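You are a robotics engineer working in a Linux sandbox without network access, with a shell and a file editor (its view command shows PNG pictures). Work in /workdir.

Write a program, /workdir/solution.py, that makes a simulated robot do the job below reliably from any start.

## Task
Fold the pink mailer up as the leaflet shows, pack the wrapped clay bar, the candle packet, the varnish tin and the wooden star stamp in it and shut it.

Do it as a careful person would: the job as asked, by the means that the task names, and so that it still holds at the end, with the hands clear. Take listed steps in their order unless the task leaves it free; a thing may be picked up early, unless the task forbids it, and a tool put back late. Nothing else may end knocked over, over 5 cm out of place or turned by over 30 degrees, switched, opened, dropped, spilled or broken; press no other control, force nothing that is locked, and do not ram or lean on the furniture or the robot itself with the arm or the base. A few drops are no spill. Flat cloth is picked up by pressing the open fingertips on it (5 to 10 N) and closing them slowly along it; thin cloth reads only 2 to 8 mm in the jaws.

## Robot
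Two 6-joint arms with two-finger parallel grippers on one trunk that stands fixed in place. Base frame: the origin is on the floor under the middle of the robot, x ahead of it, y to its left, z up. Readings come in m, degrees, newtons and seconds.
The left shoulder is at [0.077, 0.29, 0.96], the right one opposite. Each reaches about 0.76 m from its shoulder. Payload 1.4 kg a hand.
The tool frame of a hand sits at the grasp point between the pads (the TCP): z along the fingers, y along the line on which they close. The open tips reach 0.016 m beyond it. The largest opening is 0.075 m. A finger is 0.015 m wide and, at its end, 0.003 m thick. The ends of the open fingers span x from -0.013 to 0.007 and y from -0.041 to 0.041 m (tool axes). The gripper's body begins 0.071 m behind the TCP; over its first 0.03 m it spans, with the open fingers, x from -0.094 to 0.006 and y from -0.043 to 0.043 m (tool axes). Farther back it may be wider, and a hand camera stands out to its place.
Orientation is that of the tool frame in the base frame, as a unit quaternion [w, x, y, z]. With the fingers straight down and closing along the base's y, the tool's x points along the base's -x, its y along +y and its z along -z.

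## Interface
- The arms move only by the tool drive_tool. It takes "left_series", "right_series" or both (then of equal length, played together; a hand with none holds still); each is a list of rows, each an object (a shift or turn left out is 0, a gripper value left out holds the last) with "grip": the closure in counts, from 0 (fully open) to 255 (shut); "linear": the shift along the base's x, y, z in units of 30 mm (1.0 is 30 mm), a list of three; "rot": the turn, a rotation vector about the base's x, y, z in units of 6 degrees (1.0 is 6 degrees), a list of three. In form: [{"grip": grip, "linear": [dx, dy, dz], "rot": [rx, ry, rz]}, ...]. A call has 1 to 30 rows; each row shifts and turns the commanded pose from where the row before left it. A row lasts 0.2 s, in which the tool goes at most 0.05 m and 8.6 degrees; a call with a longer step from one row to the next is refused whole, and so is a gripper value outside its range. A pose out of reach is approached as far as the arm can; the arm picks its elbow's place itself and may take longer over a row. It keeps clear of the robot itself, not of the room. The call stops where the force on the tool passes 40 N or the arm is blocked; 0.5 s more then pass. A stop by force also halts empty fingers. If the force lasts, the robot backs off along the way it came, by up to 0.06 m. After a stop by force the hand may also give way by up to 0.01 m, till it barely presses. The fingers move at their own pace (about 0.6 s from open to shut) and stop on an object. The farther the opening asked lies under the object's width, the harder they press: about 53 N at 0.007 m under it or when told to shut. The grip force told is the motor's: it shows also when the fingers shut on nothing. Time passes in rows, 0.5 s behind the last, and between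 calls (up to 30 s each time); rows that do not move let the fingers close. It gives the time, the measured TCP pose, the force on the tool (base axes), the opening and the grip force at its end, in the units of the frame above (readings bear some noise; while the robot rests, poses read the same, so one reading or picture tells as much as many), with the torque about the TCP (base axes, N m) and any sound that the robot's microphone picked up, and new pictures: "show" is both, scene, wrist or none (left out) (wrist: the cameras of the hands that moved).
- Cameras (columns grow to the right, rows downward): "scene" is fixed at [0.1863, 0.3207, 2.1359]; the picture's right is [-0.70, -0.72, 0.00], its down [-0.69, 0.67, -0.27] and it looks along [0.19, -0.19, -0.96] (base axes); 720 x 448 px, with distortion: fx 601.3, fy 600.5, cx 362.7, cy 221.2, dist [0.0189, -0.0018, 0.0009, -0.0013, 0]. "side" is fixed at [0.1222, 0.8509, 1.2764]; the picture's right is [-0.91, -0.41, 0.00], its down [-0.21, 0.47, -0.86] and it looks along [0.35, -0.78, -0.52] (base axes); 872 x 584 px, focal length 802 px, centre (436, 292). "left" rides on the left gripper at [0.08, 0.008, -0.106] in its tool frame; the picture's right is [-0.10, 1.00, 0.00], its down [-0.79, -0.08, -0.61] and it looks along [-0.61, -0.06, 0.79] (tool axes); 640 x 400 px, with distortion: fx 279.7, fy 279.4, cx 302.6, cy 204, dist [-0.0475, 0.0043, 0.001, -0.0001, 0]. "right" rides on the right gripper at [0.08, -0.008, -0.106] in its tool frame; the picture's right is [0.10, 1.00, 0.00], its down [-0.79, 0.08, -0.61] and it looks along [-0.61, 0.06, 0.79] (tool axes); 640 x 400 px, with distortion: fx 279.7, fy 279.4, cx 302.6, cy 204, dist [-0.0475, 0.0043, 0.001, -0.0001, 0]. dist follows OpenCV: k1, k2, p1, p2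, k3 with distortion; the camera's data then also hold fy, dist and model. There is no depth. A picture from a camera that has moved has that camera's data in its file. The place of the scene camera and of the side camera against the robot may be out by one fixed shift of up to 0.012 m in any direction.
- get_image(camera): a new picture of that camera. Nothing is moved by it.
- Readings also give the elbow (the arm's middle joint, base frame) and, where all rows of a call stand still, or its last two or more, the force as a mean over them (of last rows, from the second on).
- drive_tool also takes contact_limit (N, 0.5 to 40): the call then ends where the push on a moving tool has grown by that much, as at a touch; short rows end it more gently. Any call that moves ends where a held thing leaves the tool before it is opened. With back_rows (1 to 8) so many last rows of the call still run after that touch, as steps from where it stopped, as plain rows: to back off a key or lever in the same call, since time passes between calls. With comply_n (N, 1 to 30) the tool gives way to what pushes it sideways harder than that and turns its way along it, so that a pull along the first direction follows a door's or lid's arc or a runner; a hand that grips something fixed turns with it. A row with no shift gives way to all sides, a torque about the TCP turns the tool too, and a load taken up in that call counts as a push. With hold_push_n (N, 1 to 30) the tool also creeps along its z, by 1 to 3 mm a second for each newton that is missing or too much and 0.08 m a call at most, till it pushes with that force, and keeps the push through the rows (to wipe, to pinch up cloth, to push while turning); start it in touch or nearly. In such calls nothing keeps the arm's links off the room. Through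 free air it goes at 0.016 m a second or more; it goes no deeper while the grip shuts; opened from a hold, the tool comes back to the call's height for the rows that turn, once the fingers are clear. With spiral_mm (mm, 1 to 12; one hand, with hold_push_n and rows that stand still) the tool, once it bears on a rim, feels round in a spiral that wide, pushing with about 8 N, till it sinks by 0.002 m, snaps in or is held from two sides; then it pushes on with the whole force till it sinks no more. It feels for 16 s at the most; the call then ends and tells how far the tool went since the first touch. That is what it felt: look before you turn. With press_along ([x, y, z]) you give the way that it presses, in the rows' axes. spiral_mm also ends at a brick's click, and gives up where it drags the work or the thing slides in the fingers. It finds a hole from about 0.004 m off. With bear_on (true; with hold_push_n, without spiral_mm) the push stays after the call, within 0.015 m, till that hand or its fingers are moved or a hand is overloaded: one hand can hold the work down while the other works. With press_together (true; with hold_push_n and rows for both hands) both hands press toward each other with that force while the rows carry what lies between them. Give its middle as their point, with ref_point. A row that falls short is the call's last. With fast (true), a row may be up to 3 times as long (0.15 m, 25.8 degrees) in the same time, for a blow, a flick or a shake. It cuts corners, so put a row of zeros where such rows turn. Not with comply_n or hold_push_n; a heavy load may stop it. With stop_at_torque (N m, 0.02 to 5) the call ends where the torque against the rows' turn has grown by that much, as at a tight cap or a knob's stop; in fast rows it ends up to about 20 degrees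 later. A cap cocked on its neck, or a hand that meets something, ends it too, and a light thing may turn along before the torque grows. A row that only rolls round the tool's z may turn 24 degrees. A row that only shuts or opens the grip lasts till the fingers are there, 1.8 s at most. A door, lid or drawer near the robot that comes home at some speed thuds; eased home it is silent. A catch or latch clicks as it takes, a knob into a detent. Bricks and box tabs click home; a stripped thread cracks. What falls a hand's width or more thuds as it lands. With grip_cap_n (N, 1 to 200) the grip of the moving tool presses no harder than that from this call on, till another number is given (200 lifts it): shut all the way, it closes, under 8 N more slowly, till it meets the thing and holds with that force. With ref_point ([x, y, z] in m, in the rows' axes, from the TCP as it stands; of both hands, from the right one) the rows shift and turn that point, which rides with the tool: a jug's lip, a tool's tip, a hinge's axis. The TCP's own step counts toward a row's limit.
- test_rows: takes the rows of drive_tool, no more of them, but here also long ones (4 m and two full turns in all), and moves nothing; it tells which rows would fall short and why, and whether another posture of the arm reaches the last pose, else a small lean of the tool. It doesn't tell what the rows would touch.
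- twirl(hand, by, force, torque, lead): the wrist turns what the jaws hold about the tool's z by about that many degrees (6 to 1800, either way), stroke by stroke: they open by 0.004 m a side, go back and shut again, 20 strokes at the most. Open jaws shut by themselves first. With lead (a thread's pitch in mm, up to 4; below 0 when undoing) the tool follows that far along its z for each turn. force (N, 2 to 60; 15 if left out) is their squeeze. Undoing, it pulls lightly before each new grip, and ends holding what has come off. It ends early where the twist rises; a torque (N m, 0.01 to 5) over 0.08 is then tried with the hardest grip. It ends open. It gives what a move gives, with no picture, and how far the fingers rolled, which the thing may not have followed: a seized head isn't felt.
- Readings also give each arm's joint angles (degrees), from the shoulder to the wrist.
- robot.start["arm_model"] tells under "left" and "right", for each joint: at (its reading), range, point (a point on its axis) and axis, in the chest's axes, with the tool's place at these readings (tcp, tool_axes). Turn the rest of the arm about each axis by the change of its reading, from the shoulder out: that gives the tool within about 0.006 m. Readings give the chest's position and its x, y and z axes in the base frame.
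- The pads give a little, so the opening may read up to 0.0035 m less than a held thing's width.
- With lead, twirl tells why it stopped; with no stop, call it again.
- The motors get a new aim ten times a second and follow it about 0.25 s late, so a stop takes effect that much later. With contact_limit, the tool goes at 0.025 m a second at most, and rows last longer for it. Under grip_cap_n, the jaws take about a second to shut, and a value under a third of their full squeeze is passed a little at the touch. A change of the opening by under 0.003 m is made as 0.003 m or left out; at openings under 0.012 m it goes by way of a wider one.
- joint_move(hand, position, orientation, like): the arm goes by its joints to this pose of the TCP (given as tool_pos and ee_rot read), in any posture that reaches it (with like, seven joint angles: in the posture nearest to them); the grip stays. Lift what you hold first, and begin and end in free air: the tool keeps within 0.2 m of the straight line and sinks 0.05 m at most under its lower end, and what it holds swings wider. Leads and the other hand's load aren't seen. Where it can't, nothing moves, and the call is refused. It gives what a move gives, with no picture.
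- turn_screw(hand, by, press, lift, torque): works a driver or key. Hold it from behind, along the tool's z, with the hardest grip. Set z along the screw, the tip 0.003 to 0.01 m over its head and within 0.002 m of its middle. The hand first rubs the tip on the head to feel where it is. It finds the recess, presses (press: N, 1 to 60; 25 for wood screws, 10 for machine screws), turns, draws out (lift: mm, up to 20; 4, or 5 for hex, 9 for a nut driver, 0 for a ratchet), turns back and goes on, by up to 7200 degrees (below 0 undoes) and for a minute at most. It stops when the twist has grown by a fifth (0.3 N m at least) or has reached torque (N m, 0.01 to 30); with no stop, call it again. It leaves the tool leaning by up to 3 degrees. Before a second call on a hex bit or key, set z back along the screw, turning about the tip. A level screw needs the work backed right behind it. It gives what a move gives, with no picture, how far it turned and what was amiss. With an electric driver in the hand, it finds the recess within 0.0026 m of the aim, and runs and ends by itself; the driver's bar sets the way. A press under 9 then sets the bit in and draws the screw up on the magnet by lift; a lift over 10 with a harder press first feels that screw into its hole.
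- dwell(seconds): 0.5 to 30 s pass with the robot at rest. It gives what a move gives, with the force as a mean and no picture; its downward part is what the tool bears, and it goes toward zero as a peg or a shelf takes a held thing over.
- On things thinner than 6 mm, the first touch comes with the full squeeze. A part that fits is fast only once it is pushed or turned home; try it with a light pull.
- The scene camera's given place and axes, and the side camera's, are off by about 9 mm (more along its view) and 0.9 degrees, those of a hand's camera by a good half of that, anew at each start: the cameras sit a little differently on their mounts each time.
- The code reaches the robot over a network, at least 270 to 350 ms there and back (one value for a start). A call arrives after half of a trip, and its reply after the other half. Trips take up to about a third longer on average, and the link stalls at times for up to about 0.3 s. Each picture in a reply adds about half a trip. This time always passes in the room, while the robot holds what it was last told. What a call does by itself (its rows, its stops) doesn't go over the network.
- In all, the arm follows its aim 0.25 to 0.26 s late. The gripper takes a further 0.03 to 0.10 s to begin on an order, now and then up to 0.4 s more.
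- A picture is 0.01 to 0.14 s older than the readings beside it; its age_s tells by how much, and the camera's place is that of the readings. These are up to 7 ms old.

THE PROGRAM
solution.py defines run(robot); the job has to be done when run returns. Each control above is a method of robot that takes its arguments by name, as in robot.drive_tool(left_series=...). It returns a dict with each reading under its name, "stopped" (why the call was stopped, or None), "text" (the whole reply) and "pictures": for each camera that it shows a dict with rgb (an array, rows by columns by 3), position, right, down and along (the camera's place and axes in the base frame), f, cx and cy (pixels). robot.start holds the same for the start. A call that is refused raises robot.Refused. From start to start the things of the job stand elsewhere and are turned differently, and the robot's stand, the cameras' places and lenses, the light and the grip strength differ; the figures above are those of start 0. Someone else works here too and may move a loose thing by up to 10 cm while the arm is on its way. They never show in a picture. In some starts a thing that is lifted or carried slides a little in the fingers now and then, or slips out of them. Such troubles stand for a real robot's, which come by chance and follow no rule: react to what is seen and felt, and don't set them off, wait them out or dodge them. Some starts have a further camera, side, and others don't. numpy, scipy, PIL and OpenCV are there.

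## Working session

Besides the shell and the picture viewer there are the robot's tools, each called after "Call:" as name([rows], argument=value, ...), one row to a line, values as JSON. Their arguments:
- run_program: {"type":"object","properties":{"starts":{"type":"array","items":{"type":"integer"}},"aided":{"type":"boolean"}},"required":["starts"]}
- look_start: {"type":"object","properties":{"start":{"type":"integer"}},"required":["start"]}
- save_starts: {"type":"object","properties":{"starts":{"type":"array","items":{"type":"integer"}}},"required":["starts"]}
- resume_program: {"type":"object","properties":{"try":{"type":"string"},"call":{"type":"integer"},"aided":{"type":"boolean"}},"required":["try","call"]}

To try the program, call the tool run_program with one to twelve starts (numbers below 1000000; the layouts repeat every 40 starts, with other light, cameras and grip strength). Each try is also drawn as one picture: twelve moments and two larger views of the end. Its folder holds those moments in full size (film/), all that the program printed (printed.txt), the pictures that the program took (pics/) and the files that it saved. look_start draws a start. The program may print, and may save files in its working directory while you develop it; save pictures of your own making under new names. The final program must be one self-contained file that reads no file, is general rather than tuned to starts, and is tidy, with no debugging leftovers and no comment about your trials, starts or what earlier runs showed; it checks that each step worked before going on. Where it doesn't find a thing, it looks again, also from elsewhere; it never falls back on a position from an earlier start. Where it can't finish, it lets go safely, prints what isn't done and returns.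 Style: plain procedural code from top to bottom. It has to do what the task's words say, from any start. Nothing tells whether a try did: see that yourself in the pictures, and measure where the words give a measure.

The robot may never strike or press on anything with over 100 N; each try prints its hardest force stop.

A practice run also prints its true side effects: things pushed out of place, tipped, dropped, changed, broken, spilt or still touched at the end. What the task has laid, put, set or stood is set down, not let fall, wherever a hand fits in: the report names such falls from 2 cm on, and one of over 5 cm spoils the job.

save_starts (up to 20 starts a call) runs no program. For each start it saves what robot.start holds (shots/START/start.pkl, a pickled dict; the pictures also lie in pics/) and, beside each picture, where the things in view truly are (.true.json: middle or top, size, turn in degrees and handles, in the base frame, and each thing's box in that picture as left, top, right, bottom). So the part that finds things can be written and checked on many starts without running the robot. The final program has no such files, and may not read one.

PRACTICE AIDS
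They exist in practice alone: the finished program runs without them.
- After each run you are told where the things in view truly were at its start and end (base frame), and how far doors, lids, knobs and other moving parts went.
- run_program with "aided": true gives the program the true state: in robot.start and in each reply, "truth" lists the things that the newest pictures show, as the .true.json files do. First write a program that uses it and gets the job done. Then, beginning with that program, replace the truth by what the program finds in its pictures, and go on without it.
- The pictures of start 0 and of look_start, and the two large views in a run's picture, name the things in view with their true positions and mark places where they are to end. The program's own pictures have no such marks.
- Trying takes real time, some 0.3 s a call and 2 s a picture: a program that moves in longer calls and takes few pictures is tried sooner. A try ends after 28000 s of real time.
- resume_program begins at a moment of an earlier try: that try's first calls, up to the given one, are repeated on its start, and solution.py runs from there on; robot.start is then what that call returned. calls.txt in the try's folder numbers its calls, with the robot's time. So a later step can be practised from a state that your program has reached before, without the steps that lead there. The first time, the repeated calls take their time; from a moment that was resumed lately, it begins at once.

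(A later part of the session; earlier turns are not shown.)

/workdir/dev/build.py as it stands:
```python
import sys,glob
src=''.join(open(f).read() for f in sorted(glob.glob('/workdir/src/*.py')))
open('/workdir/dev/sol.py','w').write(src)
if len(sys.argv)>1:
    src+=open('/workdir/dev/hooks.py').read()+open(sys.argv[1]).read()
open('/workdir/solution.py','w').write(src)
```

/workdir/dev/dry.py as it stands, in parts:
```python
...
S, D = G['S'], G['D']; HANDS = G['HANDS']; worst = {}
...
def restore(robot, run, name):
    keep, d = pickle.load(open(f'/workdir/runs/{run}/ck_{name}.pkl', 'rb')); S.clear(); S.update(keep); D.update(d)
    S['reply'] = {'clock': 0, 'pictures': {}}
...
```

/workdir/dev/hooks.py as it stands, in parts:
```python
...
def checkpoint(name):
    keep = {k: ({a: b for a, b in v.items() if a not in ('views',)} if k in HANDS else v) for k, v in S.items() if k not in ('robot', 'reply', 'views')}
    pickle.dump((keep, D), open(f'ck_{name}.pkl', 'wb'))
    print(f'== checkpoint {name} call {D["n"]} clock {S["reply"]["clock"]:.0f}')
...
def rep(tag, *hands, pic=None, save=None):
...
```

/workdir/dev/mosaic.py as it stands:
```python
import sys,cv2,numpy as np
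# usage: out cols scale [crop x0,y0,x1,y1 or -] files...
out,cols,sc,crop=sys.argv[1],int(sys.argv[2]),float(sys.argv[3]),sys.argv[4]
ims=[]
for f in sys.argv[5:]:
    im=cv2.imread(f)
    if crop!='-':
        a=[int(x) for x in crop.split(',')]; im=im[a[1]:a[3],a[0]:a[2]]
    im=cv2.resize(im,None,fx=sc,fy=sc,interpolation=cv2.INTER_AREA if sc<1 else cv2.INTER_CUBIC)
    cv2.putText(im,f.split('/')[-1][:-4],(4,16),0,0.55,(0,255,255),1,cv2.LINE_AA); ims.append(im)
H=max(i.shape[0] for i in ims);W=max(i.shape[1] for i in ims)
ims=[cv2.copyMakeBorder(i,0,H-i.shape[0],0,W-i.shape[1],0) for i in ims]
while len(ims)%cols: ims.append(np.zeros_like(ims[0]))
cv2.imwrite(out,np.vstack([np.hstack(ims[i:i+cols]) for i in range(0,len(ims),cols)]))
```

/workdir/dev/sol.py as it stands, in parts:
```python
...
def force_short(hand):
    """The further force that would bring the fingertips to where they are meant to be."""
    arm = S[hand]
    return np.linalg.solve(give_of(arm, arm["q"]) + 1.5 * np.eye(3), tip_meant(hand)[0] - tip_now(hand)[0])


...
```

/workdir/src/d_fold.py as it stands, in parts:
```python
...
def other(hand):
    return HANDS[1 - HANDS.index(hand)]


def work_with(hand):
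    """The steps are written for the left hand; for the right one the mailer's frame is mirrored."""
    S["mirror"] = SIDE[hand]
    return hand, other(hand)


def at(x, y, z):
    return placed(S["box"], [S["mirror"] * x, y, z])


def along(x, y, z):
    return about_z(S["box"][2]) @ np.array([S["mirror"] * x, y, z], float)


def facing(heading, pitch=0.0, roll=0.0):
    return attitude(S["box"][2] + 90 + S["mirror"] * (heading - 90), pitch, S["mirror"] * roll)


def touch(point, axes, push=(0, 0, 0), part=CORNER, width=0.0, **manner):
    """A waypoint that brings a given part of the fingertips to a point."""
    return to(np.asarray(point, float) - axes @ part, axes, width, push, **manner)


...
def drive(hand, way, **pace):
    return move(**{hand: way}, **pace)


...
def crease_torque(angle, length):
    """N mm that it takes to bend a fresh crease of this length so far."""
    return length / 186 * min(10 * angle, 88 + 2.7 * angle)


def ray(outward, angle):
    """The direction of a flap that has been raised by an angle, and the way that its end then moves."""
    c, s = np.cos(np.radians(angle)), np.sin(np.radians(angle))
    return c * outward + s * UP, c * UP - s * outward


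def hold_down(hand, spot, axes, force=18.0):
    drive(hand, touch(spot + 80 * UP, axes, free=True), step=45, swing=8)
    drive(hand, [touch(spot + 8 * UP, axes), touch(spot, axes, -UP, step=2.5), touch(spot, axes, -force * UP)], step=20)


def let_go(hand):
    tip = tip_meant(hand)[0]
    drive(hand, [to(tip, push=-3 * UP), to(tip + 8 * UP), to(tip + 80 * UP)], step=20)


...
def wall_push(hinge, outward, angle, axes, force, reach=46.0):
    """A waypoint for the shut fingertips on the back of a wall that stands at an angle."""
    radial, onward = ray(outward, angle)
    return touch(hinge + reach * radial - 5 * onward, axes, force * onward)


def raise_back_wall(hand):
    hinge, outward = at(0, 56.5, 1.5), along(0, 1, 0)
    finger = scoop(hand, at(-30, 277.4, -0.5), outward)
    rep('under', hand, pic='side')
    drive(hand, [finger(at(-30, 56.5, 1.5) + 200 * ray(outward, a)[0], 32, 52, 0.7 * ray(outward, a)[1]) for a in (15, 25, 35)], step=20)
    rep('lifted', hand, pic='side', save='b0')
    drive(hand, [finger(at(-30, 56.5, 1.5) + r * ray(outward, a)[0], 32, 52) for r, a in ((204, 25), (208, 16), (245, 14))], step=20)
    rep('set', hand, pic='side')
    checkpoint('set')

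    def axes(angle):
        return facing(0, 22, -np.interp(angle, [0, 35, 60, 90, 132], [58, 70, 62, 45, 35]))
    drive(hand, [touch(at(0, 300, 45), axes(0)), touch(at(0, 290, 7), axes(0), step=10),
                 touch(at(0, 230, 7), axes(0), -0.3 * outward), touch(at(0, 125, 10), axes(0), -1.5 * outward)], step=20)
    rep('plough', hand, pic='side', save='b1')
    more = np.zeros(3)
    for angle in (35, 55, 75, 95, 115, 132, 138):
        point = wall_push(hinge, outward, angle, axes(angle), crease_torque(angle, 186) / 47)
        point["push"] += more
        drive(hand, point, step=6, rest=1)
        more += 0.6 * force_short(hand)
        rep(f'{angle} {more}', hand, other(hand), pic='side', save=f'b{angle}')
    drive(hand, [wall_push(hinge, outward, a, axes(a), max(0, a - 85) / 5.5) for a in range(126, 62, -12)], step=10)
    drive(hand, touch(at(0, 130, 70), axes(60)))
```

View /workdir/tmp/m.png

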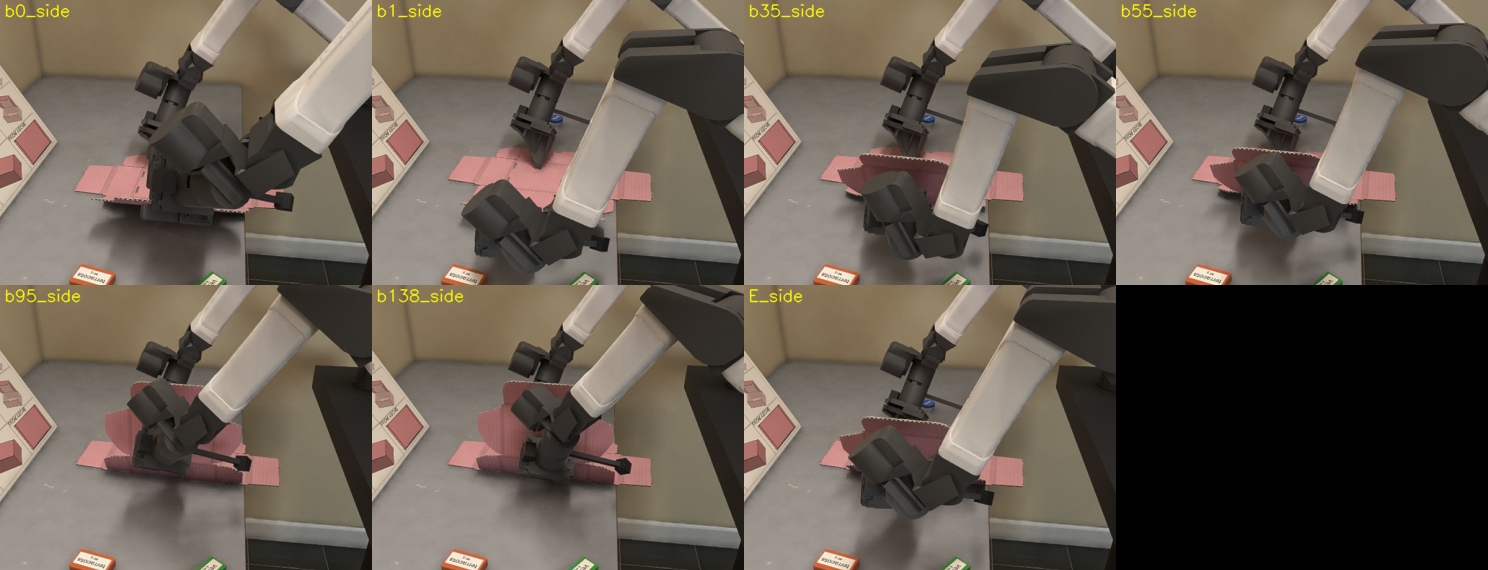

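```bash
cd /workdir && export OMP_NUM_THREADS=1 && python3 - <<'E'
s=open('/workdir/src/d_fold.py').read()
i=s.index("    checkpoint('set')")
s=s[:i]+'''    checkpoint('set')
    plough(hand)


def plough(hand):
    hinge, outward = at(0, 56.5, 1.5), along(0, 1, 0)

    def axes(angle):
        return facing(0, 22, -np.interp(angle, [0, 20, 45, 65, 90, 132], [58, 72, 72, 60, 45, 35]))

    def under(reach, angle):
        radial, onward = ray(outward, angle + min(12, 0.6 * (angle - 8), (reach - 50) / 5))
        force = crease_torque(angle, 186) / reach * min(1, angle / 25)
        return touch(hinge + 59 * ray(outward, angle)[0] + (reach - 59) * radial - 5 * onward, axes(angle), force * (onward - 0.25 * radial))
    drive(hand, [touch(at(0, 305, 45), axes(0)), touch(at(0, 295, 7), axes(0), step=10), touch(at(0, 250, 8), axes(0))], step=20)
    for w in ((185, 12), (175, 22), (160, 32), (140, 40), (110, 48), (80, 56), (60, 62)):
        drive(hand, under(*w), step=12); rep(f'{w}', hand, pic='side')
    more = np.zeros(3)
    for angle in (70, 90, 110, 125, 135):
        point = wall_push(hinge, outward, angle, axes(angle), crease_torque(angle, 186) / 47)
        point["push"] += more
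        drive(hand, point, step=6, rest=1)
        more += 0.6 * force_short(hand)
        rep(f'{angle} {more}', hand, other(hand), pic='side', save=f'b{angle}')
    drive(hand, [wall_push(hinge, outward, a, axes(a), max(0, a - 85) / 5.5) for a in range(126, 62, -12)], step=10)
    drive(hand, touch(at(0, 130, 70), axes(60)))
'''
open('/workdir/src/d_fold.py','w').write(s)
E
cat > dev/e3.py <<'E'
def run(robot):
    restore(robot,'039_start13','set'); D['tolerant']=True
    hand, holder = work_with('left')
    plough(hand)
    rep('',pic='side scene',save='E'); checkpoint('back')
E
python3 dev/build.py dev/e3.py; python3 dev/dry.py
```

```text
rows 62
```

Call:
resume_program(try="039_start13", call=67, aided=true)

```text
start 13: the program ran to its end; ended at 180 s after 29 calls; force stops 0; side effects: kit box is still touched; picture: runs/040_start13/film.png
truly, at the start (base frame, m): pink mailer middle [0.466, -0.103, 0.741], turned -84.0 degrees; wrapped clay bar middle [0.591, 0.197, 0.749], turned 14.0 degrees; pink mailer inside top [0.47, -0.103, 0.743], turned -84.0 degrees; candle packet middle [0.428, 0.214, 0.749], turned 76.0 degrees; varnish tin middle [0.506, -0.365, 0.749], turned 58.0 degrees; wooden star stamp middle [0.551, -0.446, 0.749], turned -12.0 degrees; pink mailer right front ear middle [0.393, -0.226, 0.741], turned to -0.0 degrees (shut 90.0, open 0.0); pink mailer front wall middle [0.381, -0.112, 0.741], turned to 0.0 degrees (shut 90.0, open 0.0); pink mailer right outer wall middle [0.478, -0.225, 0.741], turned to -0.0 degrees (shut 90.0, open 0.0); pink mailer right wall top middle [0.482, -0.258, 0.741], turned to 0.0 degrees (shut 90.0, open 0.0); pink mailer right inner wall middle [0.485, -0.29, 0.741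], turned to 0.0 degrees (shut 90.0, open 0.0); pink mailer left front ear middle [0.37, 0.003, 0.741], turned to -0.0 degrees (shut 90.0, open 0.0); pink mailer right back ear middle [0.562, -0.209, 0.741], turned to 0.0 degrees (shut 90.0, open 0.0); pink mailer left wall top middle [0.45, 0.052, 0.741], turned to 0.0 degrees (shut 90.0, open 0.0); pink mailer left outer wall middle [0.454, 0.019, 0.741], turned to -0.0 degrees (shut 90.0, open 0.0); pink mailer left inner wall middle [0.447, 0.084, 0.741], turned to 0.0 degrees (shut 90.0, open 0.0)
truly, at the end (base frame, m): pink mailer middle [0.481, -0.066, 0.741], turned -1.0 degrees; wrapped clay bar middle [0.586, 0.223, 0.749], turned -13.0 degrees; pink mailer inside top [0.481, -0.062, 0.743], turned -1.0 degrees; candle packet middle [0.407, 0.221, 0.749], turned 54.0 degrees; varnish tin middle [0.506, -0.365, 0.749], turned 58.0 degrees; wooden star stamp middle [0.551, -0.446, 0.749], turned -12.0 degrees; pink mailer front wall middle [0.479, -0.151, 0.742], turned to 0.0 degrees (shut 90.0, open 0.0); pink mailer lid middle [0.482, 0.006, 0.853], turned to 20.5 degrees (shut 90.0, open 0.0); pink mailer back wall middle [0.482, 0.0, 0.77], turned to 72.3 degrees (shut 90.0, open 0.0); pink mailer right front ear middle [0.594, -0.152, 0.742], turned to 0.0 degrees (shut 90.0, open 0.0); pink mailer right outer wall middle [0.604, -0.068, 0.742], turned to 0.0 degrees (shut 90.0, open 0.0); pink mailer right lid wing middle [0.586, 0.004, 0.853], turned to 0.1 degrees (shut 90.0, open 0.0); pink mailer left lid wing middle [0.378, 0.008, 0.853], turned to 0.1 degrees (shut 90.0, open 0.0); pink mailer right wall top middle [0.637, -0.069, 0.742], turned to -0.1 degrees (shut 90.0, open 0.0); pink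 mailer right back ear middle [0.597, -0.003, 0.768], turned to 0.1 degrees (shut 90.0, open 0.0); pink mailer tuck flap middle [0.482, 0.002, 0.933], turned to 0.9 degrees (shut 90.0, open 0.0)
truly, parts that move: pink mailer right front ear turns from 90 (shut) to 0 (open) degrees: -0 at the start, -0 to -0 on the way, 0 at the end; pink mailer front wall turns from 90 (shut) to 0 (open) degrees: 0 at the start, 0 to 0 on the way, 0 at the end; pink mailer right outer wall turns from 90 (shut) to 0 (open) degrees: -0 at the start, -0 to -0 on the way, 0 at the end; pink mailer right wall top turns from 90 (shut) to 0 (open) degrees: 0 at the start, -0.1 to 0 on the way, -0.1 at the end; pink mailer right inner wall turns from 90 (shut) to 0 (open) degrees: 0 at the start, 0 to 0.1 on the way, 0.1 at the end; pink mailer left front ear turns from 90 (shut) to 0 (open) degrees: -0 at the start, -0 to 0.2 on the way, 0.2 at the end; pink mailer right back ear turns from 90 (shut) to 0 (open) degrees: 0 at the start, 0 to 0.2 on the way, 0.1 at the end; pink mailer left wall top turns from 90 (shut) to 0 (open) degrees: 0 at the start, 0 to 0 on the way, 0 at the end
```

```bash
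cd /workdir && cat runs/040*/out.txt | cut -c1-250; cd runs/040*; python3 ../../dev/mosaic.py ../../tmp/m.png 3 0.62 150,60,750,520 b110_side.png b135_side.png E_side.png
```

```text
[70] (185, 12) |l [  4.8 244.   37.5] e[-0.7  4.5 -3.6] F[ 3 -2  4] R[ 2  1 -1] w0 | M[481. -65.  -1.] z1 t0 TK=1 LID=4 B=14
[72] (175, 22) |l [  4.2 220.4  77.2] e[-1.3  4.4 -1.4] F[ 3 -4  4] R[ 0  2 -1] w0 | M[481. -65.  -1.] z1 t0 TK=2 LID=8 B=22
[74] (160, 32) |l [  4.9 191.  102.3] e[-0.6  6.2  2.4] F[ 3 -5  0] R[1 4 0] w0 | M[481. -65.  -1.] z1 t0 TK=1 LID=12 B=32
[76] (140, 40) |l [  5.7 168.5 114.7] e[ 0.3 10.9 13.9] F[ 4 -9 -4] R[-1  5  3] w0 | M[481. -66.  -1.] z1 t0 TK=1 LID=44 B=19
[78] (110, 48) |l [  5.3 129.7  95.8] e[-0.1  1.8  8.1] F[ 3 -5 -1] R[-3  3  2] w0 | M[481. -66.  -1.] z1 t0 LID=49 TK=1 B=27
[80] (80, 56) |l [  6.3 107.   72.9] e[0.9 1.2 5.4] F[ 1 -5 -3] R[-2  3  1] w0 | M[481. -66.  -1.] z1 t0 LID=44 B=40 TK=1
[82] (60, 62) |l [ 5.6 87.  65. ] e[ 0.1 -4.1 11.7] F[ 1 -5 -3] R[-2  4  2] w0 | M[481. -66.  -1.] z1 t0 LID=32 B=61 TK=1
[84] 70 [ 0.2  0.9 -1.2] |l [ 6.1 66.8 62.1] e[  0.7 -12.1  17.9] F[ 1 -5 -3] R[0 4 0] w0 |r [ 28.8 -28.7  -2.4] e[-6.8 -2.7 -6.5] F[  0   0 -18] R[ 1  2 19] w0 | M[481. -66.  -1.] z1 t0 B=82 LID=27 TK=1
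[86] 90 [ 0.5  2.2 -2.1] |l [ 5.5 45.4 65.8] e[  0.  -17.7  16.8] F[ 0 -3 -4] R[1 2 1] w0 |r [ 28.7 -28.6  -2.4] e[-6.8 -2.6 -6.5] F[  0   0 -18] R[ 2  1 19] w0 | M[481. -66.  -1.] z1 t0 B=100 LID=26 TK=1
[88] 110 [ 0.5  3.8 -2.3] |l [ 5.2 28.7 58.8] e[ -0.3 -18.2  10.7] F[ 0 -2 -7] R[-2  2  5] w0 |r [ 28.7 -28.6  -2.4] e[-6.8 -2.6 -6.5] F[  0   0 -18] R[ 3  1 18] w0 | M[481. -66.  -1.] z1 t0 B=116 LID=26 TK=1
[90] 125 [ 0.4  5.  -2.1] |l [ 4.8 23.1 48.1] e[ -0.6 -12.5   4.3] F[ 0 -2 -9] R[-2  2  6] w0 |r [ 28.7 -28.6  -2.4] e[-6.8 -2.6 -6.5] F[  0   0 -18] R[ 1  0 18] w0 | M[481. -66.  -1.] z1 t0 B=129 LID=13 TK=1
[92] 135 [ 0.3  4.7 -1.4] |l [ 2.7 37.1 28.7] e[ -2.7   8.2 -10.6] F[  0  -3 -11] R[-1  4  8] w0 |r [ 29.2 -28.5  -2.4] e[-6.4 -2.5 -6.4] F[  0   0 -18] R[ 1  0 18] w0 | M[481. -66.  -1.] z1 t0 B=131 LID=10 TK=1
[96]  | M[481. -66.  -1.] z1 t0 LID=20 B=72 TK=1
== checkpoint back call 96 clock 179
```

View /workdir/tmp/m.png

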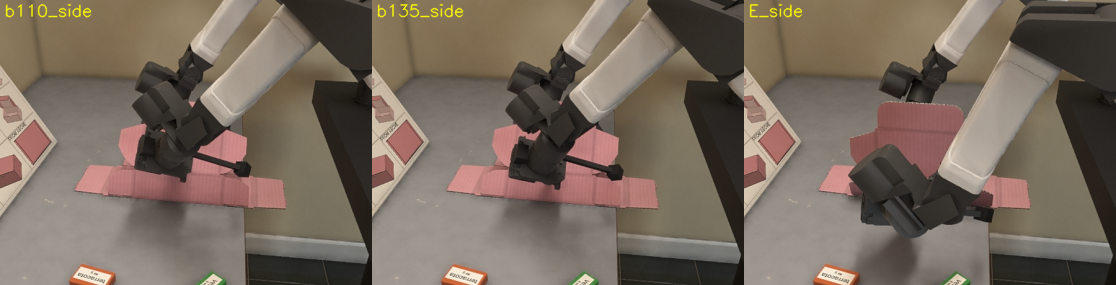

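```bash
cd /workdir && export OMP_NUM_THREADS=1
python3 - <<'E'
s=open('/workdir/src/d_fold.py').read()
s=s.replace("facing(0, 22, -np.interp(angle, [0, 20, 45, 65, 90, 132], [58, 72, 72, 60, 45, 35]))","facing(0, 25, -np.interp(angle, [0, 20, 50, 65, 100, 132], [58, 76, 76, 68, 60, 52]))")
s=s.replace("((185, 12), (175, 22), (160, 32), (140, 40), (110, 48), (80, 56), (60, 62))","((185, 12), (178, 24), (168, 36), (152, 45), (120, 52), (80, 58), (48, 62))")
s=s.replace("min(12, 0.6 * (angle - 8), (reach - 50) / 5)","np.clip(min(0.5 * (angle - 8), (reach - 55) / 5), 0, 16)")
s=s.replace("force * (onward - 0.25 * radial))","force * (onward - 0.4 * radial))")
s=s.replace("for angle in (70, 90, 110, 125, 135):","for angle in (75, 95, 112, 126, 136):")
open('/workdir/src/d_fold.py','w').write(s)
E
cat > dev/e3.py <<'E'
def run(robot):
    restore(robot,'039_start13','set'); D['tolerant']=True
    hand, holder = work_with('left')
    let_go(holder); hold_down(holder, at(20,-25,3), facing(0,15,20))
    plough(hand)
    rep('',pic='side scene',save='E'); checkpoint('back')
E
python3 dev/build.py dev/e3.py; python3 dev/dry.py
```

```text
rows 87
```

Call:
resume_program(try="039_start13", call=67, aided=true)

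```text
start 13: the program ran to its end; ended at 188 s after 32 calls; force stops 0; side effects: kit box is still touched; picture: runs/041_start13/film.png
truly, at the start (base frame, m): pink mailer middle [0.466, -0.103, 0.741], turned -84.0 degrees; wrapped clay bar middle [0.591, 0.197, 0.749], turned 14.0 degrees; pink mailer inside top [0.47, -0.103, 0.743], turned -84.0 degrees; candle packet middle [0.428, 0.214, 0.749], turned 76.0 degrees; varnish tin middle [0.506, -0.365, 0.749], turned 58.0 degrees; wooden star stamp middle [0.551, -0.446, 0.749], turned -12.0 degrees; pink mailer right front ear middle [0.393, -0.226, 0.741], turned to -0.0 degrees (shut 90.0, open 0.0); pink mailer front wall middle [0.381, -0.112, 0.741], turned to 0.0 degrees (shut 90.0, open 0.0); pink mailer right outer wall middle [0.478, -0.225, 0.741], turned to -0.0 degrees (shut 90.0, open 0.0); pink mailer right wall top middle [0.482, -0.258, 0.741], turned to 0.0 degrees (shut 90.0, open 0.0); pink mailer right inner wall middle [0.485, -0.29, 0.741], turned to 0.0 degrees (shut 90.0, open 0.0); pink mailer left front ear middle [0.37, 0.003, 0.741], turned to -0.0 degrees (shut 90.0, open 0.0); pink mailer right back ear middle [0.562, -0.209, 0.741], turned to 0.0 degrees (shut 90.0, open 0.0); pink mailer left wall top middle [0.45, 0.052, 0.741], turned to 0.0 degrees (shut 90.0, open 0.0); pink mailer left outer wall middle [0.454, 0.019, 0.741], turned to -0.0 degrees (shut 90.0, open 0.0); pink mailer left inner wall middle [0.447, 0.084, 0.741], turned to 0.0 degrees (shut 90.0, open 0.0)
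truly, at the end (base frame, m): pink mailer middle [0.481, -0.065, 0.741], turned -1.0 degrees; wrapped clay bar middle [0.586, 0.223, 0.749], turned -13.0 degrees; pink mailer inside top [0.481, -0.061, 0.743], turned -1.0 degrees; candle packet middle [0.407, 0.221, 0.749], turned 54.0 degrees; varnish tin middle [0.506, -0.365, 0.749], turned 58.0 degrees; wooden star stamp middle [0.551, -0.446, 0.749], turned -12.0 degrees; pink mailer lid middle [0.482, 0.034, 0.847], turned to -0.6 degrees (shut 90.0, open 0.0); pink mailer front wall middle [0.479, -0.151, 0.742], turned to 0.0 degrees (shut 90.0, open 0.0); pink mailer back wall middle [0.482, 0.002, 0.769], turned to 68.0 degrees (shut 90.0, open 0.0); pink mailer tuck flap middle [0.483, 0.066, 0.921], turned to -1.3 degrees (shut 90.0, open 0.0); pink mailer right front ear middle [0.594, -0.152, 0.742], turned to 0.0 degrees (shut 90.0, open 0.0); pink mailer right outer wall middle [0.604, -0.068, 0.742], turned to 0.0 degrees (shut 90.0, open 0.0); pink mailer right lid wing middle [0.586, 0.033, 0.848], turned to 0.1 degrees (shut 90.0, open 0.0); pink mailer left lid wing middle [0.379, 0.036, 0.848], turned to 0.1 degrees (shut 90.0, open 0.0); pink mailer right back ear middle [0.597, 0.0, 0.768], turned to 0.1 degrees (shut 90.0, open 0.0); pink mailer right wall top middle [0.636, -0.068, 0.742], turned to -0.1 degrees (shut 90.0, open 0.0)
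truly, parts that move: pink mailer right front ear turns from 90 (shut) to 0 (open) degrees: -0 at the start, -0 to -0 on the way, 0 at the end; pink mailer front wall turns from 90 (shut) to 0 (open) degrees: 0 at the start, 0 to 0 on the way, 0 at the end; pink mailer right outer wall turns from 90 (shut) to 0 (open) degrees: -0 at the start, -0 to -0 on the way, 0 at the end; pink mailer right wall top turns from 90 (shut) to 0 (open) degrees: 0 at the start, -0.1 to 0 on the way, -0.1 at the end; pink mailer right inner wall turns from 90 (shut) to 0 (open) degrees: 0 at the start, 0 to 0 on the way, 0 at the end; pink mailer left front ear turns from 90 (shut) to 0 (open) degrees: -0 at the start, -0 to 0.2 on the way, 0.2 at the end; pink mailer right back ear turns from 90 (shut) to 0 (open) degrees: 0 at the start, 0 to 0.2 on the way, 0.1 at the end; pink mailer left wall top turns from 90 (shut) to 0 (open) degrees: 0 at the start, 0 to 0 on the way, 0 at the end
```

```bash
cd /workdir && cat runs/041*/out.txt | cut -c1-250
```

```text
[73] (185, 12) |l [  5.  242.   37.8] e[-0.3  1.9 -2.4] F[ 2 -1  5] R[0 2 1] w0 | M[481. -65.  -1.] z1 t0 TK=1 LID=4 B=15
[75] (178, 24) |l [  4.5 219.7  81.1] e[-0.9  3.2 -3.8] F[ 2 -3  5] R[ 2  1 -2] w0 | M[481. -65.  -1.] z1 t0 TK=2 LID=8 B=23
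[77] (168, 36) |l [  5.3 184.4 116. ] e[-0.1  3.8 -1. ] F[ 3 -4  1] R[ 0  2 -1] w0 | M[481. -65.  -1.] z1 t0 TK=2 LID=11 B=37
[79] (152, 45) |l [  6.5 155.  136.6] e[ 1.1  4.9 13.9] F[ 3 -6 -2] R[0 3 3] w0 | M[481. -65.  -1.] z1 t0 TK=1 LID=12 B=48
[81] (120, 52) |l [  2.  127.1  98.3] e[-3.3  1.5 -3.4] F[ 3 -5  0] R[-2  3  0] w0 | M[481. -65.  -1.] z1 t0 LID=9 TK=1 B=52
[83] (80, 58) |l [  2.4 104.3  68.1] e[-3.   0.2 -0.7] F[ 2 -5 -1] R[-1  3  1] w0 | M[481. -65.  -1.] z1 t0 LID=5 B=56 TK=1
[85] (48, 62) |l [ 2.4 80.7 53.4] e[-3.  -5.2 11.1] F[ 3 -7 -1] R[-3  5  4] w0 | M[481. -65.  -1.] z1 t0 B=70 TK=1
[87] 75 [ 0.4  0.8 -1. ] |l [ 2.  65.4 59. ] e[ -3.4 -10.2  13.4] F[ 1 -5 -2] R[ 0  4 -1] w0 |r [ 19.5 -30.9  -2.2] e[-6.2 -5.3 -6.6] F[  1   2 -22] R[ 0  0 20] w0 | M[481. -65.  -1.] z1 t0 B=84 TK=1
[89] 95 [ 0.7  1.8 -1.5] |l [ 1.7 48.4 59. ] e[ -3.7 -11.3  10.1] F[ 1 -4 -4] R[0 3 1] w0 |r [ 19.7 -30.8  -2.1] e[-6.  -5.3 -6.5] F[  1   2 -22] R[ 0  0 21] w0 | M[481. -65.  -1.] z1 t0 B=101 TK=1
[91] 112 [ 0.9  2.8 -1.6] |l [ 1.8 37.2 51.4] e[-3.6 -8.9  4. ] F[ 1 -4 -6] R[0 2 2] w0 |r [ 19.7 -30.8  -2.1] e[-6.  -5.3 -6.5] F[  1   2 -22] R[ 1  0 20] w0 | M[481. -65.  -1.] z1 t0 B=114 LID=1
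[93] 126 [ 1.1  3.  -1.6] |l [ 1.5 33.1 42.8] e[-3.8 -2.5 -0.3] F[ 2 -5 -9] R[-1  3  4] w0 |r [ 19.7 -30.9  -2.1] e[-6.  -5.3 -6.5] F[  1   2 -22] R[ 1  0 20] w0 | M[481. -65.  -1.] z1 t0 B=123 LID=-6
[95] 136 [ 1.5  2.9 -1.7] |l [ 0.8 28.3 37.8] e[-4.5 -0.6 -0.8] F[  3  -6 -13] R[-4  4  9] w0 |r [ 19.7 -30.7  -2. ] e[-6.  -5.1 -6.4] F[  1   2 -22] R[ 1  1 19] w0 | M[481. -65.  -1.] z1 t0 B=130 LID=-14
[99]  | M[481. -65.  -1.] z1 t0 LID=-1 B=68 TK=-1
== checkpoint back call 99 clock 187
```

```bash
cd /workdir; ls; ls src dev runs | head -120; wc -l src/* dev/*.py
```

```text
ckpt
dev
pics
runs
shots
solution.py
src
start0
tmp
dev:
__pycache__
build.py
dry.py
e1.py
e2.py
e3.py
hooks.py
lib.py
mosaic.py
off.py
sol.py
t1.py
t10.py
t11.py
t12.py
t13.py
t2.py
t3.py
t4.py
t5.py
t6.py
t7.py
t8.py
t9.py
vis.py

runs:
003_start0
004_start22
005_start22
006_start22
007_start22
008_start13
008_start22
008_start7
009_start13
009_start22
010_start22
011_start22
012_start13
013_start13
014_start13
015_start13
016_start13
017_start13
018_start13
019_start13
020_start13
021_start13
022_start13
023_start13
024_start13
025_start13
026_start13
027_start13
028_start13
029_start13
030_start13
031_start13
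032_start13
033_start13
034_start13
035_start13
036_start13
037_start13
038_start13
039_start13
040_start13
041_start13

src:
a_core.py
a_shape.py
b_see.py
c_survey.py
d_fold.py
   319 src/a_core.py
    29 src/a_shape.py
   228 src/b_see.py
    72 src/c_survey.py
   167 src/d_fold.py
     6 dev/build.py
    36 dev/dry.py
    13 dev/e1.py
     9 dev/e2.py
     6 dev/e3.py
    77 dev/hooks.py
   139 dev/lib.py
    14 dev/mosaic.py
    11 dev/off.py
   815 dev/sol.py
    13 dev/t1.py
     5 dev/t10.py
    24 dev/t11.py
    16 dev/t12.py
    10 dev/t13.py
     9 dev/t2.py
    36 dev/t3.py
    23 dev/t4.py
    11 dev/t5.py
    22 dev/t6.py
     8 dev/t7.py
     9 dev/t8.py
    14 dev/t9.py
    74 dev/vis.py
  2215 total
```

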